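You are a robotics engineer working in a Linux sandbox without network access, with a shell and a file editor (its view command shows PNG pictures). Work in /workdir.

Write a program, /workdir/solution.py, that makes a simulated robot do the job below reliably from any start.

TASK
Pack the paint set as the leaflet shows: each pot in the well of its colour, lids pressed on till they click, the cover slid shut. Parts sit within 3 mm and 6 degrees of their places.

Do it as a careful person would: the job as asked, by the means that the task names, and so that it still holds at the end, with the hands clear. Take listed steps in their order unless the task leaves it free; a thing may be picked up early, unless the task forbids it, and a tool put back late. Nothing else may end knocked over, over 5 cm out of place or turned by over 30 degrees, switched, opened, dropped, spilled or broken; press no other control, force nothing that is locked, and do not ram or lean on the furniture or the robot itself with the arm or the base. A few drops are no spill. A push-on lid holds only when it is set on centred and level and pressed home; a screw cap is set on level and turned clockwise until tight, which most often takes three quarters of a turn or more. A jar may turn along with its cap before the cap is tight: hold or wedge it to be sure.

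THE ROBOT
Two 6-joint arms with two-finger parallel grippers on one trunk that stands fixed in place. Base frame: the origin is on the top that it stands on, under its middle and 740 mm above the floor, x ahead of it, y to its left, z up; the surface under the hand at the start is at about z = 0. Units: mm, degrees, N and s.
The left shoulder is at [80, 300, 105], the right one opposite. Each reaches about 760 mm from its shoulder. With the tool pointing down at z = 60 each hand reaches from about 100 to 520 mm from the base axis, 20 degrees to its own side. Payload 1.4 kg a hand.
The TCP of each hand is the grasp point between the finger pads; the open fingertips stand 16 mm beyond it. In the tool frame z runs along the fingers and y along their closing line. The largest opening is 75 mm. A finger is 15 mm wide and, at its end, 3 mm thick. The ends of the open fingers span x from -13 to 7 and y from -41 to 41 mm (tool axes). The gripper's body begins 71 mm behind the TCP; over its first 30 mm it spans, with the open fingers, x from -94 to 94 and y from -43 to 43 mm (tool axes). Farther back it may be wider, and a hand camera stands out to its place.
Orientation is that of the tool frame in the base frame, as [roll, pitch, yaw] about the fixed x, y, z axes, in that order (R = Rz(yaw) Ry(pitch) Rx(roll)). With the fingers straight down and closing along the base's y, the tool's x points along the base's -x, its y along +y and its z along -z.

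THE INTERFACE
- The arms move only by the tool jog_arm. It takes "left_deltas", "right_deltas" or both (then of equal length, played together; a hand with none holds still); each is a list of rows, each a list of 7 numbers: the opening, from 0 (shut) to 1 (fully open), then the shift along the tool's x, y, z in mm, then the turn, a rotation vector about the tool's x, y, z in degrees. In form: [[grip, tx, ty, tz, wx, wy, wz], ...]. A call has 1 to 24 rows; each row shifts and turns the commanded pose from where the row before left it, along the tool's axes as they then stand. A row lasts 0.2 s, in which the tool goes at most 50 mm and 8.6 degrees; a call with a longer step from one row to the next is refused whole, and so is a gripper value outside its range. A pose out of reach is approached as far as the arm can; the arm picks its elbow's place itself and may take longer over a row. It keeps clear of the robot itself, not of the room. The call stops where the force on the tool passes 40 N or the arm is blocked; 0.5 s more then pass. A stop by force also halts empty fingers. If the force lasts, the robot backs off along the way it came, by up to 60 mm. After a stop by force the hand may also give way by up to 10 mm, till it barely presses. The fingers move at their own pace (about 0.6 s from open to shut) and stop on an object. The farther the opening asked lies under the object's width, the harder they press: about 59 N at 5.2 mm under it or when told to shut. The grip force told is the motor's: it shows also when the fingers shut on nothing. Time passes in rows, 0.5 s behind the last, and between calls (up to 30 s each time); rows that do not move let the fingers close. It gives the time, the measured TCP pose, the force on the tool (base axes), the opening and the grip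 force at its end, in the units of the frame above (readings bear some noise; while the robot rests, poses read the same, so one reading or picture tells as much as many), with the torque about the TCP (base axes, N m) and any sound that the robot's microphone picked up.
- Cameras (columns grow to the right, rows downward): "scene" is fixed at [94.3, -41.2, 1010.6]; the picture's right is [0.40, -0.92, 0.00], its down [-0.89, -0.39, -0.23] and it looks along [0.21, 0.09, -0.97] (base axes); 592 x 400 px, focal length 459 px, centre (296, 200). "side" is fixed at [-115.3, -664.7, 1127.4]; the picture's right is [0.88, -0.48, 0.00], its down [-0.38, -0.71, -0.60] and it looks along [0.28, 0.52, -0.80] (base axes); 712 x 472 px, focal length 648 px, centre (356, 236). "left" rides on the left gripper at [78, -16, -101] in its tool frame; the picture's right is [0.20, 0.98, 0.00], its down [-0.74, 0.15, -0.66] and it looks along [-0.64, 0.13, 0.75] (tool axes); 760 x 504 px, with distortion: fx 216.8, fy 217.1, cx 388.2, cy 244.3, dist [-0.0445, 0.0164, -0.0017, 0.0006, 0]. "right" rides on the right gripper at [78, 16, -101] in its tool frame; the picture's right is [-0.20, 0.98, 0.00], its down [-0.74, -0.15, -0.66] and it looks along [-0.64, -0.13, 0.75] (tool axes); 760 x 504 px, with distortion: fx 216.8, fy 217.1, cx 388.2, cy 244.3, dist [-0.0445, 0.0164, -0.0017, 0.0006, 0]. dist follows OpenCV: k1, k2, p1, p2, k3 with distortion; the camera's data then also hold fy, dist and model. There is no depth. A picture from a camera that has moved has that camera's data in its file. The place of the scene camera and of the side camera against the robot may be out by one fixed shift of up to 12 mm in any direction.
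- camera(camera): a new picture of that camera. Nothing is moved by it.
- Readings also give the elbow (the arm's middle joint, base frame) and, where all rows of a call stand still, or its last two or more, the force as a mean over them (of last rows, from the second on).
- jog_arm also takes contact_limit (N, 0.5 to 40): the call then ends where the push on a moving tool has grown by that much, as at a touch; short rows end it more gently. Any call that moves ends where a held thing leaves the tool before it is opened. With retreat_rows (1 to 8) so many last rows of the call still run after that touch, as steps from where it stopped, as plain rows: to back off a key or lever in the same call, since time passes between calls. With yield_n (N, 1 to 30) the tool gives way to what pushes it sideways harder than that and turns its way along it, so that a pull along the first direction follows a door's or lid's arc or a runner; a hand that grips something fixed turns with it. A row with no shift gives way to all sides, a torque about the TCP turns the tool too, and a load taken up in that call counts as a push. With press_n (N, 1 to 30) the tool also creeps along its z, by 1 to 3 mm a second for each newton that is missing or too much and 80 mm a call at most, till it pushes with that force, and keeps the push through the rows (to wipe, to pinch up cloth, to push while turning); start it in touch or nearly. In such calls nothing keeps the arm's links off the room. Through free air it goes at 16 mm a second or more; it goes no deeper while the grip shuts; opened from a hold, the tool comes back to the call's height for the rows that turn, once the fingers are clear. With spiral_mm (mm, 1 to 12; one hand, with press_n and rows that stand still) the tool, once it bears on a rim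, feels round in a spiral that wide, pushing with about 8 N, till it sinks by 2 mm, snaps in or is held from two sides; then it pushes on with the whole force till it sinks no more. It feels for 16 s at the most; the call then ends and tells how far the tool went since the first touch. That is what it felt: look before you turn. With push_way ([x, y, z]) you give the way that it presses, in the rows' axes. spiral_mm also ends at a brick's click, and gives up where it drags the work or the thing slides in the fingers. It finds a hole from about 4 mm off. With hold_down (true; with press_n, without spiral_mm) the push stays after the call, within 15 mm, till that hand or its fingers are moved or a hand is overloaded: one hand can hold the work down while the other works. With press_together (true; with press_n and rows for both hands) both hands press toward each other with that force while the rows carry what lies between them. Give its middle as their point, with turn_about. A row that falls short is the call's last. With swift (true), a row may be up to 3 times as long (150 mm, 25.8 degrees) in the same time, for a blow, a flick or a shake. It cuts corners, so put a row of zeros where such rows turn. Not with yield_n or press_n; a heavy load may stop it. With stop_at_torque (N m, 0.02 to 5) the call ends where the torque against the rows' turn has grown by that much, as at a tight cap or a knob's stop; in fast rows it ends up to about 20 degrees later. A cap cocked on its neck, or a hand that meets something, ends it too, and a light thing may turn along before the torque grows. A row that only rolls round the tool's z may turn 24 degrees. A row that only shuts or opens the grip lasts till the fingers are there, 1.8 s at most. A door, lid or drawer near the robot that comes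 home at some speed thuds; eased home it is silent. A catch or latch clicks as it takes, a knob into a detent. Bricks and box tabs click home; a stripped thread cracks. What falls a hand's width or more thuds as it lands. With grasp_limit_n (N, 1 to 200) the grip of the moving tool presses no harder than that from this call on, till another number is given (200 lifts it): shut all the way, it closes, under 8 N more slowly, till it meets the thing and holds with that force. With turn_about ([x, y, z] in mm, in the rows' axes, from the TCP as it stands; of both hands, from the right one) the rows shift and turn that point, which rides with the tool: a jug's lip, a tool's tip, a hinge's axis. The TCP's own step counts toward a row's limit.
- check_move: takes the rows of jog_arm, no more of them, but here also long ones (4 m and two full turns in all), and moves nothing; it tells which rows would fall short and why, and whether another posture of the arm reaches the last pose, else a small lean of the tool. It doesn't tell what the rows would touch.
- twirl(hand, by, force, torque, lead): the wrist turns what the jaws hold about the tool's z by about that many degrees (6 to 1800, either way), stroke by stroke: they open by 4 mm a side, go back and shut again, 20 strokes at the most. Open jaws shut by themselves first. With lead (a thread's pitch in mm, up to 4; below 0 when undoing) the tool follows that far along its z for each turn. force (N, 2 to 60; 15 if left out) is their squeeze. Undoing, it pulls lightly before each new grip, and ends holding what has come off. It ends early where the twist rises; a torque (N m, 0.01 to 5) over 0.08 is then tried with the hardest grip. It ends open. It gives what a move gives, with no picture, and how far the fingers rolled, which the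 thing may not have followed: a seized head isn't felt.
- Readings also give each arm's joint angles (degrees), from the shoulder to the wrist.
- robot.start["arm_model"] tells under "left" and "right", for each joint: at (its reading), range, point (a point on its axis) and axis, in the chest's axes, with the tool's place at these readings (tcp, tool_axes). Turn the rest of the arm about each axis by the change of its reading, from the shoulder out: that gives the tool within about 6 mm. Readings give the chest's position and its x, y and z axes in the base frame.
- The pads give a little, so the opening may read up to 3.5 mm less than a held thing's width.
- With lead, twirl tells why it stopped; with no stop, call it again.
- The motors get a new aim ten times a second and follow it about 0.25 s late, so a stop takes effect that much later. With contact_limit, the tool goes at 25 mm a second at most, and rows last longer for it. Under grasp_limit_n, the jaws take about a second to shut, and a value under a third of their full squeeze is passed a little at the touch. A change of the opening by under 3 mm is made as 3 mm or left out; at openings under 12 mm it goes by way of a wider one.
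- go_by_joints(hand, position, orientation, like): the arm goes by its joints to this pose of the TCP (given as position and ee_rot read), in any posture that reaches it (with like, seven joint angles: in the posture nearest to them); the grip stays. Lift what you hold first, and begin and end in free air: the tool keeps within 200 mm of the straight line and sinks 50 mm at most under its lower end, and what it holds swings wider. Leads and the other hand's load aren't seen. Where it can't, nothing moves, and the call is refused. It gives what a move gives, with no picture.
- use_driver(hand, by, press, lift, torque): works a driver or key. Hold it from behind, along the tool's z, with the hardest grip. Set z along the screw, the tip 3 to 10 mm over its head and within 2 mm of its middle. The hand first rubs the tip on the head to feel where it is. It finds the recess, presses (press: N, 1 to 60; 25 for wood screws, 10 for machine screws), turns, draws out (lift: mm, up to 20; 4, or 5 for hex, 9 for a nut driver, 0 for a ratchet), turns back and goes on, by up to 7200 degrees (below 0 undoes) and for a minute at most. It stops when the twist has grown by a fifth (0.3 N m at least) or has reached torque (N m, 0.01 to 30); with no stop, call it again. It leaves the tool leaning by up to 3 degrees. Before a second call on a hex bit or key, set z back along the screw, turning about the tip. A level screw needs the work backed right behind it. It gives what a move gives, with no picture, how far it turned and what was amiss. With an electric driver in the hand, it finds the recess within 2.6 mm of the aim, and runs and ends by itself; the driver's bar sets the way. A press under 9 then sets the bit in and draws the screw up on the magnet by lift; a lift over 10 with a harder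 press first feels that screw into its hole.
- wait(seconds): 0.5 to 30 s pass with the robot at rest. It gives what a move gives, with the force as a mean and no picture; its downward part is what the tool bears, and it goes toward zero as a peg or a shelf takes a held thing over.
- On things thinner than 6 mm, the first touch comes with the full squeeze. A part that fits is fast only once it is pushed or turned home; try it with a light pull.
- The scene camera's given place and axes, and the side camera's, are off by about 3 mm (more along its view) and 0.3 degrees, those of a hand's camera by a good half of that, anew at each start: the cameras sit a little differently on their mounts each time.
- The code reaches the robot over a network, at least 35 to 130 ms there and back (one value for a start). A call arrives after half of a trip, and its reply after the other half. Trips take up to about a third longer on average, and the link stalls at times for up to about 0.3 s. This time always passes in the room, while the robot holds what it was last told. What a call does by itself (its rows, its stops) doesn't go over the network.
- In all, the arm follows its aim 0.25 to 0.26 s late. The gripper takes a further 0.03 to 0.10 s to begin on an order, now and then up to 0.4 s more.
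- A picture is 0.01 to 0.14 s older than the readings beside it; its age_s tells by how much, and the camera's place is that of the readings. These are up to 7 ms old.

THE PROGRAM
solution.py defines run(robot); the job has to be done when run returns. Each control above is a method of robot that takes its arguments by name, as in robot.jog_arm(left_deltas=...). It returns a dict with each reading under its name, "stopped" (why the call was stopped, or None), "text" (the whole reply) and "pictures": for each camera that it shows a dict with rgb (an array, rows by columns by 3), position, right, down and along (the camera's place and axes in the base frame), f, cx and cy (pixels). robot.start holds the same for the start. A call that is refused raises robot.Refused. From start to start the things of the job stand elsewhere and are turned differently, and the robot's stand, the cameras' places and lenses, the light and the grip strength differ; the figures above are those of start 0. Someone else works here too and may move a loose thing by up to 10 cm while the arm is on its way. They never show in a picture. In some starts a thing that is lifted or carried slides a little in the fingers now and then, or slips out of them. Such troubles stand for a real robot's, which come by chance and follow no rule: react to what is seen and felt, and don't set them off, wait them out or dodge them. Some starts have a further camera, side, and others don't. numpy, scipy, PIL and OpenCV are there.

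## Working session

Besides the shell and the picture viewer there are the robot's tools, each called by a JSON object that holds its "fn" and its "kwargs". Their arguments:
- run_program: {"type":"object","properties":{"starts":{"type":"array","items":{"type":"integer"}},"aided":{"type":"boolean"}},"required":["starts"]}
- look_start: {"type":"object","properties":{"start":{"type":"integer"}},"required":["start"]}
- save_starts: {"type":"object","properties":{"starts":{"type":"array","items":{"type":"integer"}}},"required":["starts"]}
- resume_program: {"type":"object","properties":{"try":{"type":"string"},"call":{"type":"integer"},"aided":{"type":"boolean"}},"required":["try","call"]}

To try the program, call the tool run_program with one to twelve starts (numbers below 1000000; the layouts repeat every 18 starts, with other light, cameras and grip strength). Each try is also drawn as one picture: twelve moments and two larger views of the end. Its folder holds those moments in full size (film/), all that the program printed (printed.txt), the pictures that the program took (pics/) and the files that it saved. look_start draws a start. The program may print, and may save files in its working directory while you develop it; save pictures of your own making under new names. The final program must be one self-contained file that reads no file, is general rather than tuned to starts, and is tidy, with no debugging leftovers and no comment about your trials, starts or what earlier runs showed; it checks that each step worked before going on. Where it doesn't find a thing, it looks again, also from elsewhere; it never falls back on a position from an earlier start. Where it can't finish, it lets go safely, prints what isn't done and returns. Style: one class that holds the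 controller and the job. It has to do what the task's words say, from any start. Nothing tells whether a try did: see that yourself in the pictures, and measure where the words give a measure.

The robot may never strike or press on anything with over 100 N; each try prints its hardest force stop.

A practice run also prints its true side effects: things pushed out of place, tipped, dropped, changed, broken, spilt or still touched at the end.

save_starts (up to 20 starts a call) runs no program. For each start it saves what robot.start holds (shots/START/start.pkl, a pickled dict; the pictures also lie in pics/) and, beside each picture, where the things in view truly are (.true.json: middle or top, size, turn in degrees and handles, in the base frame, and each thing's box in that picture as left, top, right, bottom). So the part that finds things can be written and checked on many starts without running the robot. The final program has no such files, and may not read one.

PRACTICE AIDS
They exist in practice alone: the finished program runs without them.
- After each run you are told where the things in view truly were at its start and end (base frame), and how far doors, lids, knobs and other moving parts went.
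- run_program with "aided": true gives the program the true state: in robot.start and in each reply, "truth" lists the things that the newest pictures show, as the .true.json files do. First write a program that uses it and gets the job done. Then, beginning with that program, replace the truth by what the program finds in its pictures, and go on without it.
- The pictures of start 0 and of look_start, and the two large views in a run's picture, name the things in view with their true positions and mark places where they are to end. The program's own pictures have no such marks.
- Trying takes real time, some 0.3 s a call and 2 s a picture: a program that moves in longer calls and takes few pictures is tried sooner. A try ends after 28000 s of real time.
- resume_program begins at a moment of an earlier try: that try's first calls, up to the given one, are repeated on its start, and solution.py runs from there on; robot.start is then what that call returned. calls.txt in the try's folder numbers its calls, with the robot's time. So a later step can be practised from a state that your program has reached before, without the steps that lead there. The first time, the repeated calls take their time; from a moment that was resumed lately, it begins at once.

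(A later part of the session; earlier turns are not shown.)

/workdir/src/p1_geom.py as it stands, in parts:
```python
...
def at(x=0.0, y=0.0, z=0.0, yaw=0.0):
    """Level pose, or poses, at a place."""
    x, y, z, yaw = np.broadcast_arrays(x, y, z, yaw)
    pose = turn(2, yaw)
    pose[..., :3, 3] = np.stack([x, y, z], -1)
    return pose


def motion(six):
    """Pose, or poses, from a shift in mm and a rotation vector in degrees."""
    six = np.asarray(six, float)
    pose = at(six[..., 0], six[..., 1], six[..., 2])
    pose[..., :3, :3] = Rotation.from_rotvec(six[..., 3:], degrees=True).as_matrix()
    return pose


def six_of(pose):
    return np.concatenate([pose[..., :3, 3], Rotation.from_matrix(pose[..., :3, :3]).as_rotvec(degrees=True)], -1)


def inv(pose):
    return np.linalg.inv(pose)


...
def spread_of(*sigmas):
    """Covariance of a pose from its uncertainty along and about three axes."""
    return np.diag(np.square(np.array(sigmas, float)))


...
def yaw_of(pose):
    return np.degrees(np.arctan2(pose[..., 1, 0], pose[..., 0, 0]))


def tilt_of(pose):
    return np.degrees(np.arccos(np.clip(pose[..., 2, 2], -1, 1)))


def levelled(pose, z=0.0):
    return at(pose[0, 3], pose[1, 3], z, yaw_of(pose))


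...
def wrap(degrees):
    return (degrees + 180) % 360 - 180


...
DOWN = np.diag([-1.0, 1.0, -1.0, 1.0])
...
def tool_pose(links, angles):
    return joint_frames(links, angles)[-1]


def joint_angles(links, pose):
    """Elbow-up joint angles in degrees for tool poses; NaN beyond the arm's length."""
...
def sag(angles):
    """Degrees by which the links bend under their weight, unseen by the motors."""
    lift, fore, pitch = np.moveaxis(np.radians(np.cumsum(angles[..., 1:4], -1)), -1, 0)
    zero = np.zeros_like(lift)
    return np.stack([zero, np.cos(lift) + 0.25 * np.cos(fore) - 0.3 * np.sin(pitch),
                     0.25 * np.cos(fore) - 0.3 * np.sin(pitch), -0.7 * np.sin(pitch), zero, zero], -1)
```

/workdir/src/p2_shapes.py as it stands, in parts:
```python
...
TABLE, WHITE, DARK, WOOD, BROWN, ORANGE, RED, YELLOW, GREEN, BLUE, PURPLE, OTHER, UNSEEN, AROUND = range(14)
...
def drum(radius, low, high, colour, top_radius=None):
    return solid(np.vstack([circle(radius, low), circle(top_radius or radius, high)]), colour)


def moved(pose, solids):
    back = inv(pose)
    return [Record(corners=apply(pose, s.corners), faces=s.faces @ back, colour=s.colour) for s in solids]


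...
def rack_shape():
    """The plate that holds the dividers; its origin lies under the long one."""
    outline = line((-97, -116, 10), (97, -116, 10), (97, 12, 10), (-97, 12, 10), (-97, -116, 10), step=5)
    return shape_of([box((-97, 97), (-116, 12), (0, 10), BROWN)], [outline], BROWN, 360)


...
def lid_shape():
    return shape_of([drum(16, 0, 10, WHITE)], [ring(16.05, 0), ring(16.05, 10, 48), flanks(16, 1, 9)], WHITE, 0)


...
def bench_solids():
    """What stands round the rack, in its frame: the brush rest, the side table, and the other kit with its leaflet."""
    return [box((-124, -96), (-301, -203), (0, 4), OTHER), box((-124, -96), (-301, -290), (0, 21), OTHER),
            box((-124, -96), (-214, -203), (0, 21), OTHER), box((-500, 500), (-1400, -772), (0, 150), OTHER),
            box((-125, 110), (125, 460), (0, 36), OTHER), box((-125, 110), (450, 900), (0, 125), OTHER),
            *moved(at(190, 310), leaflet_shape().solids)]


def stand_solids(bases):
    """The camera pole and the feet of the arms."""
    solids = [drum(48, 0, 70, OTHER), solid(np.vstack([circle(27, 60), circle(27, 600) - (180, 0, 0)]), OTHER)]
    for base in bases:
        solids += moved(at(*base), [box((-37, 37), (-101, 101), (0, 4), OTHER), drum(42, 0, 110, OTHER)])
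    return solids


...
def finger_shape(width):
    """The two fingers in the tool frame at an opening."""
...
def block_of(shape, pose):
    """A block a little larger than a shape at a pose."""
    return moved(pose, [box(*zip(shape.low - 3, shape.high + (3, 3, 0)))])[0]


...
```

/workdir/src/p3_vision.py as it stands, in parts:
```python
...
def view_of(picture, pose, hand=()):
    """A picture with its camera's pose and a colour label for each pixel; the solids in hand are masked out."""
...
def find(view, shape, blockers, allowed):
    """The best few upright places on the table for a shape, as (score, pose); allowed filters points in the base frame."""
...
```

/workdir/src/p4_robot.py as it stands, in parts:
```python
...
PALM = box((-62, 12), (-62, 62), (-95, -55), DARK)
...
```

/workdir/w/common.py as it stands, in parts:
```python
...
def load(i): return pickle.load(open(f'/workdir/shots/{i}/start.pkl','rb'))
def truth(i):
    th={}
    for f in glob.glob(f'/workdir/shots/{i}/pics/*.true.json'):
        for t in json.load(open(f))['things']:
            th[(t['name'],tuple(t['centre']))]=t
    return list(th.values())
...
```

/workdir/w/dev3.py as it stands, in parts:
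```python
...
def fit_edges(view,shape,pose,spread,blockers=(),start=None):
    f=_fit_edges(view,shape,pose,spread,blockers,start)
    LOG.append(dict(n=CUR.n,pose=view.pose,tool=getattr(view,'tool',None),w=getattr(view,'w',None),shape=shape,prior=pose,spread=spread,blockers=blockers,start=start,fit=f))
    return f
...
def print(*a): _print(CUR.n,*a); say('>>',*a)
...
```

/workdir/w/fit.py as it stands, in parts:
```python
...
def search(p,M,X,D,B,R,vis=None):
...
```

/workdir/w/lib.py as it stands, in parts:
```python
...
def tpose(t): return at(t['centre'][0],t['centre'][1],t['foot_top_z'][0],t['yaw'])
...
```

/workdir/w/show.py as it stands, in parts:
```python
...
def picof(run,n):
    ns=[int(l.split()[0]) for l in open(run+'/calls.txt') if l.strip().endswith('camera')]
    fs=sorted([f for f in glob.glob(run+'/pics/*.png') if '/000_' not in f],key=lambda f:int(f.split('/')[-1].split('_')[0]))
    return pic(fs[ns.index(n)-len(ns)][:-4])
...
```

{"fn": "run_program", "kwargs": {"starts": [86,89,80,76,84]}}

```text
start 86: the program ran to its end; ended at 107 s after 42 calls; force stops 0; side effects: none; picture: runs/033_start86/film.png
truly, at the start (base frame, mm): paint case middle [296.0, -247.0, 26.0], turned -89.0 degrees; long divider middle [300.0, 12.0, 14.0], turned 0.0 degrees; short divider middle [300.0, -23.0, 14.0], turned 0.0 degrees; short divider middle [300.0, -58.0, 14.0], turned 0.0 degrees; short divider middle [300.0, -93.0, 14.0], turned 0.0 degrees; paint pot middle [123.0, -526.0, 16.0], turned 76.0 degrees; paint pot middle [424.0, -176.0, 16.0], turned -169.0 degrees; paint pot middle [131.0, -401.0, 16.0], turned 7.0 degrees; paint pot middle [245.0, -391.0, 16.0], turned 179.0 degrees; chunky brush middle [118.0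, -127.0, 6.0], turned -112.0 degrees; sliding cover middle [386.0, -612.0, 10.0], turned -77.0 degrees; pot lid middle [141.0, -306.0, 6.0], turned 113.0 degrees; pot lid middle [132.0, -184.0, 6.0], turned -63.0 degrees; pot lid middle [329.0, -436.0, 6.0], turned -47.0 degrees; pot lid middle [409.0, -268.0, 6.0], turned 24.0 degrees; roof plate middle [325.0, 205.0, 15.0], turned -90.0 degrees
truly, at the end (base frame, mm): paint case middle [296.0, -247.0, 26.0], turned -89.0 degrees; long divider middle [300.0, 12.0, 14.0], turned 0.0 degrees; short divider middle [300.0, -23.0, 14.0], turned 0.0 degrees; short divider middle [300.0, -58.0, 14.0], turned 0.0 degrees; short divider middle [300.0, -93.0, 14.0], turned 0.0 degrees; paint pot middle [123.0, -526.0, 16.0], turned 76.0 degrees; paint pot middle [424.0, -176.0, 16.0], turned -169.0 degrees; paint pot middle [131.0, -401.0, 16.0], turned 7.0 degrees; paint pot middle [245.0, -391.0, 16.0], turned 179.0 degrees; chunky brush middle [118.0, -127.0, 6.0], turned -112.0 degrees; sliding cover middle [386.0, -612.0, 10.0], turned -77.0 degrees; pot lid middle [141.0, -306.0, 6.0], turned 113.0 degrees; pot lid middle [132.0, -184.0, 6.0], turned -63.0 degrees; pot lid middle [329.0, -436.0, 6.0], turned -47.0 degrees; pot lid middle [409.0, -268.0, 6.0], turned 24.0 degrees; cap bead middle [187.0, 360.0, 9.0], turned -90.0 degrees
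42 real 64

start 89: the program ran to its end; ended at 108 s after 42 calls; force stops 0; side effects: none; picture: runs/033_start89/film.png
truly, at the start (base frame, mm): paint case middle [341.0, -384.0, 26.0], turned 106.0 degrees; long divider middle [300.0, -88.0, 14.0], turned 0.0 degrees; short divider middle [300.0, -123.0, 14.0], turned 0.0 degrees; short divider middle [300.0, -158.0, 14.0], turned 0.0 degrees; short divider middle [300.0, -193.0, 14.0], turned 0.0 degrees; paint pot middle [268.0, -525.0, 16.0], turned -98.0 degrees; paint pot middle [481.0, -396.0, 16.0], turned -62.0 degrees; paint pot middle [557.0, -545.0, 16.0], turned 82.0 degrees; paint pot middle [212.0, -458.0, 16.0], turned -171.0 degrees; chunky brush middle [64.0, -544.0, 6.0], turned -74.0 degrees; sliding cover middle [239.0, -727.0, 10.0], turned -158.0 degrees; pot lid middle [141.0, -395.0, 6.0], turned 92.0 degrees; pot lid middle [471.0, -272.0, 6.0], turned 72.0 degrees; pot lid middle [216.0, -584.0, 6.0], turned 153.0 degrees; pot lid middle [444.0, -548.0, 6.0], turned 71.0 degrees; night light base middle [300.0, 285.0, 9.0], turned -90.0 degrees
truly, at the end (base frame, mm): paint case middle [341.0, -384.0, 26.0], turned 106.0 degrees; long divider middle [300.0, -88.0, 14.0], turned 0.0 degrees; short divider middle [300.0, -123.0, 14.0], turned 0.0 degrees; short divider middle [300.0, -158.0, 14.0], turned 0.0 degrees; short divider middle [300.0, -193.0, 14.0], turned 0.0 degrees; paint pot middle [268.0, -525.0, 16.0], turned -98.0 degrees; paint pot middle [481.0, -396.0, 16.0], turned -62.0 degrees; paint pot middle [557.0, -545.0, 16.0], turned 82.0 degrees; paint pot middle [212.0, -458.0, 16.0], turned -171.0 degrees; chunky brush middle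 [64.0, -544.0, 6.0], turned -74.0 degrees; sliding cover middle [239.0, -727.0, 10.0], turned -158.0 degrees; pot lid middle [141.0, -395.0, 6.0], turned 92.0 degrees; pot lid middle [471.0, -272.0, 6.0], turned 72.0 degrees; pot lid middle [216.0, -584.0, 6.0], turned 153.0 degrees; pot lid middle [444.0, -548.0, 6.0], turned 71.0 degrees; umbrella knob middle [205.0, 80.0, 18.0], turned -90.0 degrees
42 real 65

start 80: the program ran to its end; ended at 107 s after 42 calls; force stops 0; side effects: none; picture: runs/033_start80/film.png
truly, at the start (base frame, mm): paint case middle [286.0, -56.0, 26.0], turned -101.0 degrees; long divider middle [300.0, 212.0, 14.0], turned 0.0 degrees; short divider middle [300.0, 177.0, 14.0], turned 0.0 degrees; short divider middle [300.0, 142.0, 14.0], turned 0.0 degrees; short divider middle [300.0, 107.0, 14.0], turned 0.0 degrees; paint pot middle [102.0, -99.0, 16.0], turned -176.0 degrees; paint pot middle [412.0, -121.0, 16.0], turned 178.0 degrees; paint pot middle [417.0, 4.0, 16.0], turned -148.0 degrees; paint pot middle [195.0, -209.0, 16.0], turned 85.0 degrees; chunky brush middle [468.0, -132.0, 6.0], turned 95.0 degrees; sliding cover middle [428.0, -420.0, 10.0], turned -74.0 degrees; pot lid middle [374.0, -207.0, 6.0], turned 65.0 degrees; pot lid middle [114.0, -205.0, 6.0], turned 104.0 degrees; pot lid middle [291.0, -296.0, 6.0], turned 172.0 degrees; pot lid middle [365.0, -267.0, 6.0], turned -111.0 degrees; roof plate middle [325.0, 405.0, 15.0], turned -90.0 degrees
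truly, at the end (base frame, mm): paint case middle [286.0, -56.0, 26.0], turned -101.0 degrees; long divider middle [300.0, 212.0, 14.0], turned 0.0 degrees; short divider middle [300.0, 177.0, 14.0], turned 0.0 degrees; short divider middle [300.0, 142.0, 14.0], turned 0.0 degrees; short divider middle [300.0, 107.0, 14.0], turned 0.0 degrees; paint pot middle [102.0, -99.0, 16.0], turned -176.0 degrees; paint pot middle [412.0, -121.0, 16.0], turned 178.0 degrees; paint pot middle [417.0, 4.0, 16.0], turned -148.0 degrees; paint pot middle [195.0, -209.0, 16.0], turned 85.0 degrees; chunky brush middle [468.0, -132.0, 6.0], turned 95.0 degrees; sliding cover middle [428.0, -420.0, 10.0], turned -74.0 degrees; pot lid middle [374.0, -207.0, 6.0], turned 65.0 degrees; pot lid middle [114.0, -205.0, 6.0], turned 104.0 degrees; pot lid middle [291.0, -296.0, 6.0], turned 172.0 degrees; pot lid middle [365.0, -267.0, 6.0], turned -111.0 degrees; cap bead middle [187.0, 510.0, 9.0], turned -90.0 degrees
42 real 65

start 76: the program ran to its end; ended at 106 s after 42 calls; force stops 0; side effects: none; picture: runs/033_start76/film.png
truly, at the start (base frame, mm): paint case middle [391.0, 25.0, 26.0], turned -154.0 degrees; long divider middle [300.0, 312.0, 14.0], turned 0.0 degrees; short divider middle [300.0, 277.0, 14.0], turned 0.0 degrees; short divider middle [300.0, 242.0, 14.0], turned 0.0 degrees; short divider middle [300.0, 207.0, 14.0], turned 0.0 degrees; paint pot middle [430.0, -252.0, 16.0], turned -174.0 degrees; paint pot middle [54.0, -138.0, 16.0], turned -14.0 degrees; paint pot middle [122.0, -63.0, 16.0], turned 40.0 degrees; paint pot middle [453.0, -126.0, 16.0], turned -20.0 degrees; chunky brush middle [91.0, 177.0, 6.0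], turned -168.0 degrees; sliding cover middle [306.0, -292.0, 10.0], turned 93.0 degrees; pot lid middle [70.0, 130.0, 6.0], turned 4.0 degrees; pot lid middle [379.0, -154.0, 6.0], turned 122.0 degrees; pot lid middle [214.0, -128.0, 6.0], turned -140.0 degrees; pot lid middle [212.0, -65.0, 6.0], turned -75.0 degrees; umbrella piece middle [363.0, -506.0, 141.0], turned -70.0 degrees
truly, at the end (base frame, mm): paint case middle [391.0, 25.0, 26.0], turned -154.0 degrees; long divider middle [300.0, 312.0, 14.0], turned 0.0 degrees; short divider middle [300.0, 277.0, 14.0], turned 0.0 degrees; short divider middle [300.0, 242.0, 14.0], turned 0.0 degrees; short divider middle [300.0, 207.0, 14.0], turned 0.0 degrees; paint pot middle [430.0, -252.0, 16.0], turned -174.0 degrees; paint pot middle [54.0, -138.0, 16.0], turned -14.0 degrees; paint pot middle [122.0, -63.0, 16.0], turned 40.0 degrees; paint pot middle [453.0, -126.0, 16.0], turned -20.0 degrees; chunky brush middle [91.0, 177.0, 6.0], turned -168.0 degrees; sliding cover middle [306.0, -292.0, 10.0], turned 93.0 degrees; pot lid middle [70.0, 130.0, 6.0], turned 4.0 degrees; pot lid middle [379.0, -154.0, 6.0], turned 122.0 degrees; pot lid middle [214.0, -128.0, 6.0], turned -140.0 degrees; pot lid middle [212.0, -65.0, 6.0], turned -75.0 degrees; umbrella knob middle [205.0, 480.0, 18.0], turned -90.0 degrees
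42 real 66

start 84: the program ran to its end; ended at 107 s after 42 calls; force stops 0; side effects: none; picture: runs/033_start84/film.png
truly, at the start (base frame, mm): paint case middle [298.0, 76.0, 26.0], turned -84.0 degrees; long divider middle [300.0, 312.0, 14.0], turned 0.0 degrees; short divider middle [300.0, 277.0, 14.0], turned 0.0 degrees; short divider middle [300.0, 242.0, 14.0], turned 0.0 degrees; short divider middle [300.0, 207.0, 14.0], turned 0.0 degrees; paint pot middle [480.0, -97.0, 16.0], turned -177.0 degrees; paint pot middle [142.0, 193.0, 16.0], turned 157.0 degrees; paint pot middle [52.0, 110.0, 16.0], turned -88.0 degrees; paint pot middle [90.0, -102.0, 16.0], turned -45.0 degrees; chunky brush middle [473.0, 148.0, 6.0], turned -85.0 degrees; sliding cover middle [337.0, -264.0, 10.0], turned -111.0 degrees; pot lid middle [101.0, 13.0, 6.0], turned 39.0 degrees; pot lid middle [402.0, -104.0, 6.0], turned 25.0 degrees; pot lid middle [210.0, -92.0, 6.0], turned 16.0 degrees; pot lid middle [413.0, -21.0, 6.0], turned 68.0 degrees; umbrella piece middle [363.0, -506.0, 141.0], turned -70.0 degrees
truly, at the end (base frame, mm): paint case middle [298.0, 76.0, 26.0], turned -84.0 degrees; long divider middle [300.0, 312.0, 14.0], turned 0.0 degrees; short divider middle [300.0, 277.0, 14.0], turned 0.0 degrees; short divider middle [300.0, 242.0, 14.0], turned 0.0 degrees; short divider middle [300.0, 207.0, 14.0], turned 0.0 degrees; paint pot middle [480.0, -97.0, 16.0], turned -177.0 degrees; paint pot middle [142.0, 193.0, 16.0], turned 157.0 degrees; paint pot middle [52.0, 110.0, 16.0], turned -88.0 degrees; paint pot middle [90.0, -102.0, 16.0], turned -45.0 degrees; chunky brush middle [473.0, 148.0, 6.0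], turned -85.0 degrees; sliding cover middle [337.0, -264.0, 10.0], turned -111.0 degrees; pot lid middle [101.0, 13.0, 6.0], turned 39.0 degrees; pot lid middle [402.0, -104.0, 6.0], turned 25.0 degrees; pot lid middle [210.0, -92.0, 6.0], turned 16.0 degrees; pot lid middle [413.0, -21.0, 6.0], turned 68.0 degrees; umbrella knob middle [205.0, 480.0, 18.0], turned -90.0 degrees
42 real 66
```

```bash
cd /workdir/w; cat > t2.py <<'P'
from show import *
exec(compile(open('/workdir/src/p4_robot.py').read(),'p4','exec'))
sh=lid_shape()
for run in sorted(glob.glob('/workdir/runs/033*')):
    i=int(run.split('start')[1])%18; D=pickle.load(open(run+'/log.pkl','rb'))
    T=truth(i); lids=np.array([t['centre'][:2] for t in T if t['name']=='pot lid'],float)
    rack=levelled(tpose([t for t in T if t['name']=='long divider'][0]))
    bl=stand_solids([np.array([80,300.]),np.array([80,-300.])])+moved(rack,bench_solids())+[block_of(rack_shape(),rack)]
    for t in T:
        S={'paint case':case_shape,'sliding cover':cover_shape,'chunky brush':brush_shape}.get(t['name'])
        if S: bl.append(block_of(S(),levelled(tpose(t))))
        if t['name']=='paint pot': bl+=moved(levelled(tpose(t)),[drum(44,0,9,OTHER)])
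    out=[]
    for V in D['views']:
        p=picof(run,V['n']); v=view_of(p,V['pose'],moved(V['tool'],finger_shape(V['w']).solids+[PALM]))
        for sc,pose in find(v,sh,bl,lambda q:np.linalg.norm(q-v.eye,axis=1)<420):
            if sc<0.6: continue
            f=fit_edges(v,sh,pose,spread_of(4,4,6,2,2,0)); d=np.linalg.norm(lids-pose[:2,3],axis=1)
            out.append((d.argmin() if d.min()<40 else 9,'%d:%.2f/%.2f(%d,d%d)'%(V['n'],sc,f.share,f.count,d.min())))
    print(run[-12:])
    for k in (0,1,2,3,9): print('  ',lids[k] if k<9 else 'FALSE',*[b for a,b in out if a==k])
P
python t2.py
```

```text
/033_start76
   [ 70. 130.] 11:0.77/0.94(60,d17) 17:0.71/0.98(46,d22) 35:0.97/0.96(74,d25)
   [ 379. -154.] 8:0.91/0.91(74,d14) 42:0.88/0.91(74,d9)
   [ 214. -128.] 42:0.91/0.87(74,d9)
   [212. -65.] 42:0.94/0.94(74,d11)
   FALSE 11:0.60/0.31(65,d55) 17:0.65/0.29(74,d76) 17:0.61/0.25(63,d262) 18:0.71/0.25(74,d231) 18:0.64/0.24(41,d334) 18:0.62/0.26(39,d316) 24:0.62/0.19(74,d244) 24:0.60/0.20(73,d272) 29:0.74/0.70(38,d473) 29:0.65/0.51(44,d241) 30:0.66/0.49(39,d399) 30:0.62/0.22(73,d319) 42:0.65/0.58(25,d117)
/033_start80
   [ 374. -207.] 8:0.89/0.91(74,d11) 12:0.90/0.87(75,d14) 42:0.88/0.94(74,d9)
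   [ 114. -205.] 12:0.97/0.96(75,d8) 18:0.95/0.93(74,d11) 30:0.75/0.89(74,d16)
   [ 291. -296.] 8:0.96/0.85(74,d11) 12:0.94/0.83(74,d8) 18:1.00/1.00(69,d13) 42:0.92/0.83(74,d10)
   [ 365. -267.] 8:0.91/0.90(74,d13) 12:0.94/0.89(73,d11) 18:0.80/0.82(53,d15) 42:0.90/0.85(74,d8)
   FALSE 8:0.67/0.13(71,d299) 11:0.72/0.58(74,d607) 11:0.65/0.46(74,d671) 11:0.65/0.59(74,d646) 17:0.64/0.24(74,d436) 17:0.63/0.22(49,d601) 18:0.70/0.21(51,d301) 23:0.64/0.28(53,d594) 23:0.61/0.29(48,d590) 24:0.66/0.21(48,d130) 30:0.63/0.17(74,d137)
/033_start84
   [101.  13.] 35:0.94/0.92(74,d10) 42:0.94/0.95(74,d11)
   [ 402. -104.] 42:0.87/0.96(75,d11)
   [210. -92.] 42:0.97/0.90(74,d8)
   [413. -21.]
   FALSE 12:0.60/0.29(73,d320) 17:0.69/0.27(74,d224) 17:0.62/0.24(46,d379) 18:0.67/0.26(73,d243) 18:0.64/0.26(49,d359) 23:0.63/0.05(42,d438) 23:0.61/0.18(74,d364) 24:0.61/0.24(74,d334) 35:0.69/0.22(38,d230) 36:0.73/0.13(44,d387) 36:0.65/0.13(39,d382) 42:0.65/0.50(41,d108)
/033_start86
   [ 141. -306.] 12:0.98/0.91(74,d5) 18:0.96/0.92(74,d10) 30:0.96/0.90(73,d13)
   [ 132. -184.] 12:0.92/0.93(74,d8) 18:0.98/0.93(74,d12) 42:0.92/0.94(48,d5)
   [ 329. -436.] 8:0.94/0.94(74,d5) 12:0.97/0.75(73,d1) 18:0.85/0.90(74,d10)
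   [ 409. -268.] 12:0.78/0.77(74,d8)
   FALSE 17:0.70/0.26(52,d595) 17:0.61/0.24(74,d426) 17:0.60/0.24(38,d586) 18:0.64/0.28(49,d169) 23:0.63/0.21(67,d604) 23:0.62/0.18(73,d556) 24:0.66/0.24(55,d152)
/033_start89
   [ 141. -395.] 12:1.00/0.96(68,d11) 18:0.70/0.94(40,d21) 24:0.95/0.78(74,d16) 30:0.99/0.94(74,d21)
   [ 471. -272.] 8:0.87/0.94(74,d16) 12:0.81/0.94(63,d14)
   [ 216. -584.] 8:0.88/0.94(74,d10) 18:0.90/0.95(74,d12) 24:0.90/0.92(75,d13) 36:0.92/0.95(74,d16)
   [ 444. -548.] 12:0.62/0.87(28,d13)
   FALSE 17:0.68/0.25(74,d629) 18:0.61/0.27(37,d95) 23:0.68/0.31(73,d809) 23:0.60/0.17(67,d816) 24:0.63/0.32(47,d190) 29:0.61/0.23(73,d787) 30:0.61/0.25(74,d88) 36:0.68/0.27(73,d67)
```

```bash
cd /workdir/w; cat > t3.py <<'P'
from show import *
import re
np.set_printoptions(suppress=True,precision=1,linewidth=200)
for run in sorted(glob.glob('/workdir/runs/028*')+glob.glob('/workdir/runs/032*')):
    i=int(run.split('start')[1])%18; D=pickle.load(open(run+'/log.pkl','rb')); txt=open(run+'/dev.txt').read()
    c=levelled(tpose([t for t in truth(i) if t['name']=='paint case'][0])); o=[]
    sc=np.array(re.search(r'locate case 1 0.8 \[([^\]]*)\]',txt)[1].split(),float)
    if '== case' in txt: continue
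    for name in('left','right'):
        S=[s for s in D['sightings'] if s.arm.name==name and s.thing=='case'][:7]
        if not S: continue
        arm=S[0].arm; P=np.array([tool_pose(arm.links,s.angles+sag(s.angles)+arm.offsets)@s.seen for s in S]); e=np.median(P[:,:2,3],0)-c[:2,3]
        u=c[:2,3]-arm.links.base; r=np.linalg.norm(u); u/=r
        o.append('%s r%d rad %.1f tan %.1f (%.1f deg) yaw %.1f off %s'%(name[0],r,e@u,e@[-u[1],u[0]],np.degrees(e@[-u[1],u[0]]/r),wrap(np.median(yaw_of(P))-yaw_of(c)),arm.offsets))
    print(run[-2:],'scene',sc[:2]-c[:2,3],wrap(sc[3]-yaw_of(c)).round(),' | '.join(o))
P
python t3.py
```

```text
72 scene [-3. -3.] 1.0 l r337 rad -4.1 tan -1.5 (-0.3 deg) yaw 0.7 off [ 0.  -0.8  0.6  0.9  0.6  2.4] | r r461 rad -9.0 tan 7.5 (0.9 deg) yaw 1.3 off [ 0.  -0.6  1.   1.2  0.1 -1.4]
73 scene [ 2. -9.] 0.0 r r384 rad -0.2 tan 3.0 (0.4 deg) yaw 0.4 off [ 0.  -1.2  0.6 -0.4  0.2 -3.3]
76 scene [ 1. 11.] 0.0 l r430 rad -11.1 tan -8.3 (-1.1 deg) yaw 0.3 off [-0.  -0.8  0.9  2.5 -0.7 -2.3] | r r463 rad 2.4 tan -2.6 (-0.3 deg) yaw 0.3 off [ 0.  -1.1  0.4 -1.5 -0.6  0. ]
78 scene [ 9. -1.] 0.0 r r228 rad 7.4 tan 3.8 (0.9 deg) yaw 0.1 off [-0.  -0.9 -0.  -1.9  1.3 -1.7]
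79 scene [ 4. -4.] 0.0 r r252 rad -14.7 tan 3.2 (0.7 deg) yaw 1.4 off [ 0.  -0.9  1.2  2.3  2.9 -3.6]
80 scene [ 6. -2.] 0.0 l r421 rad 6.1 tan 17.6 (2.4 deg) yaw -0.1 off [ 0.  -0.8 -0.  -3.5  1.5  0.8] | r r332 rad 2.8 tan -4.2 (-0.7 deg) yaw 0.3 off [ 0.  -0.7  0.2 -1.2 -0.3 -0.3]
81 scene [-2.  4.] 0.0 l r451 rad -5.3 tan -0.9 (-0.1 deg) yaw 0.8 off [ 0.  -0.8  0.7  1.1  1.   1.4] | r r315 rad -12.9 tan -0.5 (-0.1 deg) yaw -0.8 off [-0.  -0.7  0.8  2.4 -3.7  1. ]
82 scene [-1.  1.] 0.0 l r452 rad -10.9 tan 1.9 (0.2 deg) yaw 1.3 off [-0.  -0.9  0.9  2.2  3.1  1.3] | r r404 rad 0.3 tan 2.7 (0.4 deg) yaw 1.2 off [-0.  -0.8  0.5 -0.6  1.1  2.3]
83 scene [-8.  1.] 0.0 l r496 rad -10.6 tan 2.9 (0.3 deg) yaw 0.7 off [ 0.  -0.9  0.5  1.7  3.5 -1.6] | r r300 rad 5.3 tan -3.1 (-0.6 deg) yaw 0.2 off [-0.  -0.8 -0.  -1.6  0.5 -1.2]
84 scene [-7. -4.] 0.0 l r326 rad -2.2 tan 9.7 (1.7 deg) yaw 0.3 off [ 0.  -0.8  0.2 -0.6  2.3 -1.8] | r r445 rad 1.1 tan -1.6 (-0.2 deg) yaw 0.2 off [ 0.  -1.   0.6 -0.5 -1.5 -0.4]
85 scene [ 3. -2.] 0.0 l r348 rad 5.8 tan 11.4 (1.9 deg) yaw 0.3 off [-0.  -0.7 -0.2 -2.3  0.8 -3.1] | r r496 rad -2.8 tan 6.7 (0.8 deg) yaw 0.1 off [ 0.  -1.1  0.9  1.7 -1.2 -3.9]
86 scene [ 3. -3.] 0.0 r r241 rad 0.1 tan 0.4 (0.1 deg) yaw -0.1 off [ 0.  -0.8  0.4 -0.7 -0.2 -2.3]
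87 scene [2. 4.] 0.0 l r390 rad 2.1 tan 11.5 (1.7 deg) yaw 0.5 off [-0.  -1.   0.2 -1.6  2.6  0.5] | r r475 rad -10.3 tan 4.7 (0.6 deg) yaw -0.6 off [-0.  -0.8  0.8  2.3 -2.3  1. ]
88 scene [  8. -11.] 0.0 l r407 rad 3.4 tan 10.1 (1.4 deg) yaw -0.3 off [ 0.  -0.7  0.2 -2.1  0.7 -0.2] | r r360 rad -16.1 tan 9.6 (1.5 deg) yaw -0.2 off [-0.  -0.8  1.2  4.  -2.2  2.2]
```

```bash
cd /workdir/w; cat > t4.py <<'P'
from show import *
import re
np.set_printoptions(suppress=True,precision=1,linewidth=220)
DATA=[]
for run in sorted(glob.glob('/workdir/runs/028*')+glob.glob('/workdir/runs/032*')):
    i=int(run.split('start')[1])%18; D=pickle.load(open(run+'/log.pkl','rb')); txt=open(run+'/dev.txt').read()
    c=levelled(tpose([t for t in truth(i) if t['name']=='paint case'][0]))
    if '== case' in txt: continue
    for name in('left','right'):
        m=re.search(r'calibrated %s .* (\d+)\n'%name,txt)
        if not m: continue
        A=[s for s in D['sightings'] if s.arm.name==name]; S=A[:int(m[1])]
        DATA.append(dict(run=run[-2:],name=name,links=S[0].arm.links,off=S[0].arm.offsets,ang=np.array([s.angles for s in S]),seen=np.array([s.seen for s in S]),c=c,first=D['sightings'][0].arm.name==name,
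            all=[(s.thing,s.angles,s.seen) for s in A[len(S):]]))
pickle.dump(DATA,open('cal.pkl','wb'))
for d in DATA:
    a=d['ang']+sag(d['ang']); o=[]
    for mode in (0,1,2):
        def poses(x):
            P=tool_pose(d['links'],a+x[:6])
            if mode==1: P=P@motion([0,0,0,*x[6:9]])
            if mode==2: P=at(*x[6:9])@P
            return P@d['seen']
        def f(x):
            e=six_of(inv(d['c'])@poses(x)); e[:,[0,1,5]]-=e[:,[0,1,5]].mean(0)*(0.7,0.7,0.7)
            return np.concatenate([(e/(1,1,1,.25,.25,.25)).ravel(),x/(5 if mode<2 else np.array([5]*6+[20]*3))])
        r=least_squares(f,np.zeros(9),loss='soft_l1'); o.append('%5.1f %s'%(r.cost,r.x[:6 if mode==0 else 9]))
    print(d['run'],d['name'][0],len(a),' | '.join(o))
P
python t4.py
```

```text
72 l 7  12.4 [ 0.  -0.3  0.2  0.9  0.6  2.1] |   9.4 [ 0.3 -0.5  0.4  0.7  0.7  3.1 -0.   0.3  1.2] |   9.5 [-0.5 -0.6 -0.4  1.8  0.6  2.2  5.4  0.5 -3.9]
72 r 7  16.2 [-1.   0.8 -0.8  1.6  0.  -1.5] |  16.1 [-1.   0.8 -0.8  1.6  0.1 -1.7  0.  -0.1 -0.2] |   9.6 [-1.2 -0.5 -0.1  2.3  0.  -1.5  3.1  8.9 -4.7]
73 r 6   7.7 [-0.4 -1.3  0.7 -0.5  0.2 -3.5] |   6.5 [-0.4 -1.4  0.8 -0.6  0.2 -3.8  0.1  0.2 -0.3] |   7.2 [-0.2 -1.6 -0.6  1.1  0.2 -3.5  2.7 -0.4 -7.2]
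76 l 7  21.3 [ 1.   0.7 -1.   2.9 -0.7 -2.9] |  19.7 [ 1.1  0.6 -1.   2.8 -0.7 -2.4  0.2  0.2  0.8] |   8.0 [-0.  -0.8 -1.3  4.6 -0.7 -2.6 14.6 -0.7 -9.4]
76 r 7   9.4 [ 0.3 -1.4  0.7 -1.5 -0.7 -0.3] |   8.8 [ 0.4 -1.4  0.7 -1.6 -0.6 -0.5  0.1  0.1 -0.1] |   8.1 [ 0.  -1.2 -0.3 -0.8 -0.7 -0.2 -3.6  0.5 -3.3]
78 r 7  12.0 [-0.6 -2.1  0.6 -1.3  1.3 -1.6] |  10.4 [-0.6 -2.   0.5 -1.2  1.3 -1.3 -0.1 -0.2  0.2] |   5.9 [ -0.1  -0.3   0.5  -3.    1.3  -1.7 -10.3  -3.4   4. ]
79 r 7  23.2 [-1.   1.4 -0.3  1.3  3.  -3.8] |  23.0 [-1.   1.3 -0.3  1.3  2.9 -3.4 -0.1 -0.   0.4] |   7.5 [-1.2 -1.1  0.4  3.1  2.9 -3.8 15.4 -3.7 -3.8]
80 l 7  23.8 [-2.  -1.2  0.4 -3.4  1.7  1.4] |  20.9 [-1.8 -1.1  0.2 -3.3  1.6  3.1 -0.2 -0.2  1.5] |   8.2 [ -0.   -0.6  -0.4  -3.3   1.6   0.9 -18.8  -4.1  -0.5]
80 r 7  11.0 [ 0.6 -0.7  0.1 -1.1 -0.4 -0.7] |   9.2 [ 0.6 -0.7  0.1 -1.  -0.2 -1.4  0.2 -0.1 -0.6] |   7.8 [-0.  -0.3 -0.5 -0.8 -0.3 -0.6 -6.2  0.6 -1.6]
81 l 7  11.7 [ 0.1 -0.1 -0.2  1.2  1.   1. ] |   9.9 [ 0.2 -0.1 -0.1  1.1  1.1  1.1  0.2  0.1  0.5] |   7.3 [-0.6 -0.7 -1.2  2.8  1.   1.1  8.  -2.  -7.5]
81 r 7  23.5 [ 0.4  1.1 -0.7  2.1 -3.7  1. ] |  23.0 [ 0.3  1.1 -0.7  2.1 -3.8  1.3 -0.2  0.   0. ] |   8.5 [ 1.  -0.5 -0.7  3.7 -3.7  0.8 12.3  5.1 -5.7]
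82 l 7  21.2 [-0.3  0.7 -1.2  2.6  3.1  0.8] |  19.0 [-0.1  0.6 -1.1  2.4  3.2  1.5  0.1  0.2  1. ] |  10.9 [-1.  -1.  -0.8  3.9  3.1  1.1 12.6 -4.6 -7.7]
82 r 7  13.8 [-0.5 -0.6  0.3 -0.5  1.1  2. ] |  12.7 [-0.5 -0.6  0.3 -0.5  1.2  1.8  0.2 -0.1 -0.1] |  11.9 [-1.1 -0.6 -1.4  1.1  1.2  2.2 -3.   3.9 -7.5]
83 l 7  13.8 [-0.3  1.  -2.2  2.4  3.5 -1.8] |  13.1 [-0.2  1.  -2.1  2.4  3.5 -1.1  0.   0.   1. ] |   7.6 [-0.6 -0.7 -1.1  3.1  3.5 -1.8  6.7 -8.4 -6. ]
83 r 7  11.7 [ 0.4 -1.3  0.4 -1.4  0.5 -1.4] |  10.8 [ 0.3 -1.4  0.4 -1.5  0.5 -2.  -0.   0.1 -0.8] |   7.0 [-0.1 -0.4 -0.4 -1.6  0.5 -1.2 -7.7 -0.9  0. ]
84 l 7  12.2 [-1.4 -0.4 -0.2 -0.6  2.4 -1.5] |   9.5 [-1.3 -0.5 -0.1 -0.8  2.3 -0.3 -0.2  0.2  1.2] |   8.6 [-0.3 -0.5 -0.3 -0.5  2.4 -1.8 -4.7 -6.6 -0.8]
84 r 7   9.9 [ 0.2 -1.1  0.7 -0.5 -1.6 -0.7] |   7.9 [ 0.3 -1.1  0.7 -0.5 -1.5 -1.1  0.3 -0.1 -0.1] |   9.3 [-0.  -1.  -0.6  0.7 -1.6 -0.6 -2.2  1.1 -5.3]
85 l 7  17.7 [-1.4 -1.1  0.1 -2.1  0.8 -2.8] |  16.5 [-1.3 -1.  -0.  -2.   0.8 -1.4 -0.1 -0.1  1.5] |   8.1 [ -0.3  -0.4  -0.6  -2.3   0.8  -3.2 -11.4  -3.9   0.1]
85 r 6   9.4 [-0.7 -1.1  0.9  1.6 -1.3 -3.9] |   6.9 [-0.8 -1.1  0.9  1.5 -1.3 -4.  -0.2  0.2 -0.4] |   6.8 [-0.  -1.5 -0.4  3.3 -1.3 -4.1  7.9  0.5 -8. ]
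86 r 7   5.4 [ 0.  -0.7  0.4 -0.7 -0.2 -2.4] |   4.6 [-0.1 -0.7  0.4 -0.7 -0.3 -2.6 -0.2 -0.  -0.5] |   5.2 [ 0.2 -0.5  0.5 -1.  -0.2 -2.4 -1.2 -1.2  0.9]
87 l 7  12.9 [-1.5 -1.1  0.3 -1.5  2.7  0.8] |  11.8 [-1.4 -1.1  0.2 -1.5  2.6  2.  -0.2 -0.1  1.2] |   8.5 [-0.5 -0.9 -0.6 -0.8  2.7  0.5 -6.7 -5.2 -3.3]
87 r 6  17.3 [-0.4  0.9 -1.5  2.9 -2.4  1.1] |  14.0 [-0.7  0.8 -1.3  2.7 -2.4  0.7 -0.3  0.2 -1.1] |   7.4 [  0.7  -0.8  -1.5   4.7  -2.4   0.8  15.2   2.8 -10.3]
88 l 7  15.1 [-1.2 -0.7  0.2 -1.9  0.8  0.2] |  12.6 [-1.1 -0.7  0.1 -1.9  0.7  1.2 -0.3 -0.1  0.8] |   6.3 [  0.2  -0.4  -0.8  -1.4   0.8  -0.2 -11.9  -3.8  -2.7]
88 r 7  39.1 [-0.9  0.8 -0.5  3.9 -2.3  2.6] |  35.1 [-1.1  0.7 -0.3  3.5 -2.4  2.9 -0.2  0.4  0.1] |  13.7 [ 0.3 -0.8 -0.5  5.6 -2.2  2.2 18.7  4.8 -7.2]
```

```bash
cd /workdir/w; cat > t5.py <<'P'
from lib import *
np.set_printoptions(suppress=True,precision=1,linewidth=220)
DATA=pickle.load(open('cal.pkl','rb'))
def run(ref,US,SP,verbose=False,withsag=0):
    E=[];C=[];X=[]
    for d in DATA:
        L=d['links']; a=d['ang']+sag(d['ang']); q=joint_angles(L,at(*L.base)@ref) if ref is not None else None
        def poses(x):
            P=tool_pose(L,a+x)
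            if q is not None: P=at(*(tool_pose(L,q+US)-tool_pose(L,q+x))[:3,3])@P
            return P@d['seen']
        def f(x):
            P=poses(x); steps=six_of(inv(P[:-1])@P[1:])[:,[0,1,5]]/(1.5,1.5,.35); level=np.column_stack([P[:,2,3],np.degrees(P[:,:2,2])/.3])
            return np.concatenate([steps.ravel(),level.ravel(),(x-US)/SP])
        r=least_squares(f,US,loss='soft_l1',f_scale=1.5); P=poses(r.x); e=np.median(P[:,:3,3],0)-d['c'][:3,3]
        E.append([*e[:2],wrap(np.median(yaw_of(P))-yaw_of(d['c']))]); C.append(r.cost); X.append(r.x)
        if verbose: print(d['run'],d['name'][0],np.array(E[-1]),'%.1f'%r.cost,r.x)
    E=np.array(E); X=np.array(X); return 'mean %s sd %s max %.0f cost %.2f  x %s %s'%(E.mean(0),E.std(0),np.linalg.norm(E[:,:2],axis=1).max(),np.mean(C),X.mean(0),X.std(0))
US=np.array([0,-.9,.7,0,0,0]); SP=np.array([1,.4,.5,3,1,3])
print('old',run(None,US,SP))
for r,z in ((320,120),(320,30),(250,120),(400,120)):
    for SP in ([1,.4,.5,3,1,3],[.5,.5,1,3,3,3]):
        print(r,z,SP,run(at(r,0,z)@DOWN,US,np.array(SP)))
print(run(at(320,0,120)@DOWN,US,np.array([.5,.5,1,3,3,3]),True))
P
python t5.py
```

```text
old mean [-1.   2.1  0.4] sd [8.9 4.8 0.6] max 19 cost 9.94  x [-0.  -0.8  0.5  0.1  0.4 -0.6] [0.  0.2 0.4 1.9 1.8 1.9]
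320 120 [1, 0.4, 0.5, 3, 1, 3] mean [-1.2  0.4  0.4] sd [2.3 2.4 0.6] max 8 cost 11.45  x [-0.  -0.7  0.6 -0.1  0.4 -0.6] [0.  0.2 0.1 2.2 1.8 1.9]
320 120 [0.5, 0.5, 1, 3, 3, 3] mean [-1.2  0.4  0.4] sd [2.4 2.4 0.6] max 8 cost 10.34  x [-0.  -0.7  0.4  0.1  0.4 -0.6] [0.  0.2 0.3 2.2 1.8 1.9]
320 30 [1, 0.4, 0.5, 3, 1, 3] mean [-1.2  0.4  0.4] sd [2.2 2.4 0.6] max 7 cost 11.37  x [-0.  -0.7  0.5 -0.   0.4 -0.6] [0.  0.2 0.2 2.3 1.8 1.9]
320 30 [0.5, 0.5, 1, 3, 3, 3] mean [-1.7  0.4  0.4] sd [2.1 2.2 0.6] max 7 cost 10.14  x [ 0.  -0.7  0.2  0.3  0.4 -0.6] [0.  0.2 0.5 2.3 1.8 1.9]
250 120 [1, 0.4, 0.5, 3, 1, 3] mean [-1.1  0.5  0.4] sd [2.6 2.  0.6] max 7 cost 11.39  x [-0.  -0.9  0.6 -0.   0.4 -0.6] [0.  0.4 0.1 2.3 1.8 1.9]
250 120 [0.5, 0.5, 1, 3, 3, 3] mean [-1.1  0.4  0.4] sd [2.7 1.9 0.6] max 7 cost 10.23  x [ 0.  -0.8  0.4  0.2  0.4 -0.6] [0.  0.4 0.3 2.2 1.8 1.9]
400 120 [1, 0.4, 0.5, 3, 1, 3] mean [-1.2  0.4  0.4] sd [2.2 2.7 0.6] max 8 cost 10.96  x [-0.  -0.7  0.6 -0.1  0.4 -0.6] [0.  0.2 0.1 2.2 1.8 1.9]
400 120 [0.5, 0.5, 1, 3, 3, 3] mean [-0.9  0.4  0.4] sd [2.3 2.7 0.6] max 8 cost 9.81  x [ 0.  -0.7  0.3  0.2  0.4 -0.6] [0.  0.2 0.3 2.2 1.8 1.9]
72 l [-0.6  1.1  0.7] 11.9 [ 0.  -0.7  0.2  1.2  0.7  2.4]
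72 r [-4.7 -6.3  1.3] 13.6 [ 0.  -0.7  0.6  1.9  0.1 -1.4]
73 r [-3.5  0.4  0.5] 9.7 [-0.  -0.8  0.5 -0.7  0.2 -3.3]
76 l [-2.7  0.4  0.3] 10.5 [-0.  -0.8  0.5  2.7 -0.7 -2.3]
76 r [-4.   2.5  0.2] 10.7 [-0.  -1.1  0.2 -1.6 -0.6 -0. ]
78 r [-3.1 -1.4  0.1] 6.3 [-0.  -0.5  0.8 -3.1  1.4 -1.7]
79 r [-1.9 -3.2  1.4] 8.1 [ 0.  -0.8  0.7  2.5  2.9 -3.6]
80 l [ 0.1 -0.2  0. ] 10.3 [ 0.  -0.7 -0.1 -3.6  1.6  0.9]
80 r [-2.3 -0.   0.3] 7.0 [ 0.  -0.6  0.4 -1.5 -0.3 -0.3]
81 l [0.8 2.  0.8] 7.9 [-0.  -0.7  0.4  1.3  1.   1.4]
81 r [ 1.   2.8 -0.9] 8.7 [-0.  -0.4  0.2  2.8 -3.7  0.9]
82 l [4.2 0.3 1.3] 14.4 [-0.  -0.9  0.8  2.1  3.1  1.3]
82 r [-5.1  0.1  1.2] 11.3 [-0.  -0.8 -0.1  0.1  1.2  2.3]
83 l [ 3.3 -2.6  0.8] 15.9 [-0.  -0.8  0.7  1.2  3.5 -1.6]
83 r [-4.  -1.   0.3] 6.4 [-0.  -0.4  0.3 -2.3  0.5 -1.2]
84 l [ 0.1 -0.9  0.4] 10.0 [ 0.  -0.4  0.2 -1.1  2.4 -1.7]
84 r [-0.6  4.4  0.2] 8.5 [ 0.  -1.   0.5 -0.5 -1.5 -0.4]
85 l [-2.4  0.5  0.4] 11.5 [-0.  -0.3 -0.1 -3.   0.8 -3.1]
85 r [1.2 2.7 0.2] 11.3 [ 0.  -1.4  0.7  1.9 -1.3 -4. ]
86 r [-3.6 -0.6 -0.1] 4.9 [ 0.  -0.8  0.8 -1.1 -0.2 -2.3]
87 l [-0.1 -0.5  0.5] 12.5 [-0.  -0.7 -0.  -1.7  2.7  0.5]
87 r [-0.1  3.3 -0.7] 9.3 [ 0.  -0.9  0.6  2.4 -2.3  1. ]
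88 l [-0.7  1.2 -0.2] 9.4 [ 0.  -0.6 -0.1 -1.8  0.8 -0.1]
88 r [ 0.3  3.9 -0.2] 18.0 [-0.  -0.6  0.6  4.2 -2.2  2.3]
mean [-1.2  0.4  0.4] sd [2.4 2.4 0.6] max 8 cost 10.34  x [-0.  -0.7  0.4  0.1  0.4 -0.6] [0.  0.2 0.3 2.2 1.8 1.9]
```

```bash
cd /workdir/w; cat > t6.py <<'P'
from lib import *
np.set_printoptions(suppress=True,precision=2,linewidth=220)
DATA=pickle.load(open('cal.pkl','rb'))
def run(ref,US,SP,old=False):
    E=[];C=[];X=[];Z=[];TL=[]
    US=np.array(US,float); SP=np.array(SP,float)
    for d in DATA:
        L=d['links']; a=d['ang']+sag(d['ang']); q=joint_angles(L,at(*L.base)@ref)
        def tool(x,a):
            P=tool_pose(L,a+x[:6])
            return P if old else at(*(tool_pose(L,q+US[:6])-tool_pose(L,q+x[:6]))[:3,3]+(0,0,x[6]))@P
        def f(x):
            P=tool(x,a)@d['seen']; steps=six_of(inv(P[:-1])@P[1:])[:,[0,1,5]]/(1.5,1.5,.35); level=np.column_stack([P[:,2,3],np.degrees(P[:,:2,2])/.3])
            return np.concatenate([steps.ravel(),level.ravel(),(x-US)/SP])
        r=least_squares(f,US,loss='soft_l1',f_scale=1.5); P=tool(r.x,a)@d['seen']; e=np.median(P[:,:3,3],0)-d['c'][:3,3]
        E.append([*e[:2],wrap(np.median(yaw_of(P))-yaw_of(d['c']))]); C.append(r.cost); X.append(r.x)
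        for kind in('rack','case','cover'):
            A=[s for s in d['all'] if s[0]==kind]
            if A:
                b=np.array([s[1] for s in A]); P=tool(r.x,b+sag(b))@np.array([s[2] for s in A]); Z.append((kind,np.median(P[:,2,3]),np.median(np.abs(P[:,2,3])),np.median(tilt_of(P))))
    E=np.array(E); X=np.array(X); return 'mean %s sd %s cost %.1f x %s %s\n      '%(E.mean(0),E.std(0),np.mean(C),X.mean(0),X.std(0))+' '.join('%s z %.2f+-%.2f tilt %.2f'%(k,np.mean(z:=[t[1] for t in Z if t[0]==k]),np.std(z),np.mean([t[3] for t in Z if t[0]==k])) for k in('rack','case','cover'))
ref=at(320,0,120)@DOWN
print('old',run(ref,[0,-.9,.7,0,0,0,0],[1,.4,.5,3,1,3,1],True))
for US,SP in (([0,-.9,.7,0,0,0,0],[.5,.5,1,3,3,3,.01]),([0,-.9,.7,0,0,0,0],[.5,.4,.5,3,3,3,3]),([0,-.7,.4,0,0,0,0],[.5,.4,.5,3,3,3,3]),([0,-.7,0,0,0,0,-3],[.5,.4,.6,3,3,3,3]),([0,-.7,-.4,0,0,0,-4],[.5,.4,.6,3,3,3,3]),([0,-.5,0,0,0,0,0],[.5,.5,.6,3,3,3,3]),([0,0,0,0,0,0,0],[.5,.7,.7,3,3,3,5])):
    print(US,SP,run(ref,US,SP))
P
python t6.py
```

```text
old mean [-0.98  2.15  0.36] sd [8.91 4.78 0.57] cost 9.9 x [-0.   -0.85  0.52  0.14  0.41 -0.59  0.  ] [0.   0.16 0.4  1.92 1.78 1.9  0.  ]
      rack z 0.46+-1.06 tilt 0.46 case z -0.70+-0.54 tilt 0.30 cover z 0.19+-1.31 tilt 1.04
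[0, -0.9, 0.7, 0, 0, 0, 0] [0.5, 0.5, 1, 3, 3, 3, 0.01] mean [-1.17  0.37  0.37] sd [2.39 2.35 0.57] cost 10.3 x [-0.   -0.72  0.39  0.1   0.41 -0.58  0.  ] [0.   0.24 0.31 2.15 1.79 1.89 0.  ]
      rack z -0.17+-0.90 tilt 0.49 case z -1.33+-0.93 tilt 0.29 cover z -0.46+-1.42 tilt 1.06
[0, -0.9, 0.7, 0, 0, 0, 0] [0.5, 0.4, 0.5, 3, 3, 3, 3] mean [-1.1   0.48  0.37] sd [2.46 1.87 0.57] cost 8.7 x [-0.   -0.83  0.6   0.05  0.41 -0.58  0.71] [0.   0.18 0.11 2.27 1.79 1.9  0.85]
      rack z 0.44+-1.03 tilt 0.47 case z -0.74+-0.53 tilt 0.30 cover z 0.07+-1.37 tilt 1.04
[0, -0.7, 0.4, 0, 0, 0, 0] [0.5, 0.4, 0.5, 3, 3, 3, 3] mean [0.04 0.46 0.37] sd [2.45 1.87 0.58] cost 8.6 x [ 0.   -0.75  0.33  0.24  0.41 -0.58  0.56] [0.   0.19 0.1  2.28 1.79 1.9  0.87]
      rack z 0.39+-0.97 tilt 0.47 case z -0.86+-0.52 tilt 0.30 cover z 0.06+-1.43 tilt 1.04
[0, -0.7, 0, 0, 0, 0, -3] [0.5, 0.4, 0.6, 3, 3, 3, 3] mean [1.58 0.42 0.35] sd [2.43 1.86 0.58] cost 8.7 x [-0.   -0.72 -0.02  0.57  0.41 -0.6  -0.99] [0.   0.2  0.14 2.29 1.79 1.89 0.89]
      rack z 0.30+-0.98 tilt 0.47 case z -0.93+-0.51 tilt 0.30 cover z -0.04+-1.47 tilt 1.04
[0, -0.7, -0.4, 0, 0, 0, -4] [0.5, 0.4, 0.6, 3, 3, 3, 3] mean [3.14 0.37 0.34] sd [2.42 1.83 0.58] cost 8.7 x [-0.   -0.71 -0.35  0.88  0.41 -0.61 -2.46] [0.   0.2  0.15 2.31 1.79 1.89 0.89]
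      rack z 0.28+-0.99 tilt 0.47 case z -0.95+-0.50 tilt 0.30 cover z -0.05+-1.47 tilt 1.04
[0, -0.5, 0, 0, 0, 0, 0] [0.5, 0.5, 0.6, 3, 3, 3, 3] mean [1.6  0.4  0.35] sd [2.43 1.83 0.58] cost 8.6 x [ 0.   -0.69 -0.03  0.56  0.41 -0.6   0.07] [0.   0.22 0.14 2.3  1.79 1.89 0.91]
      rack z 0.34+-0.99 tilt 0.48 case z -0.94+-0.52 tilt 0.31 cover z 0.00+-1.46 tilt 1.05
[0, 0, 0, 0, 0, 0, 0] [0.5, 0.7, 0.7, 3, 3, 3, 5] mean [1.7  0.39 0.35] sd [2.43 1.81 0.58] cost 8.9 x [ 0.   -0.64 -0.06  0.53  0.41 -0.59  2.55] [0.   0.29 0.17 2.3  1.79 1.89 1.03]
      rack z 0.22+-1.06 tilt 0.48 case z -1.04+-0.51 tilt 0.31 cover z -0.13+-1.58 tilt 1.05
```

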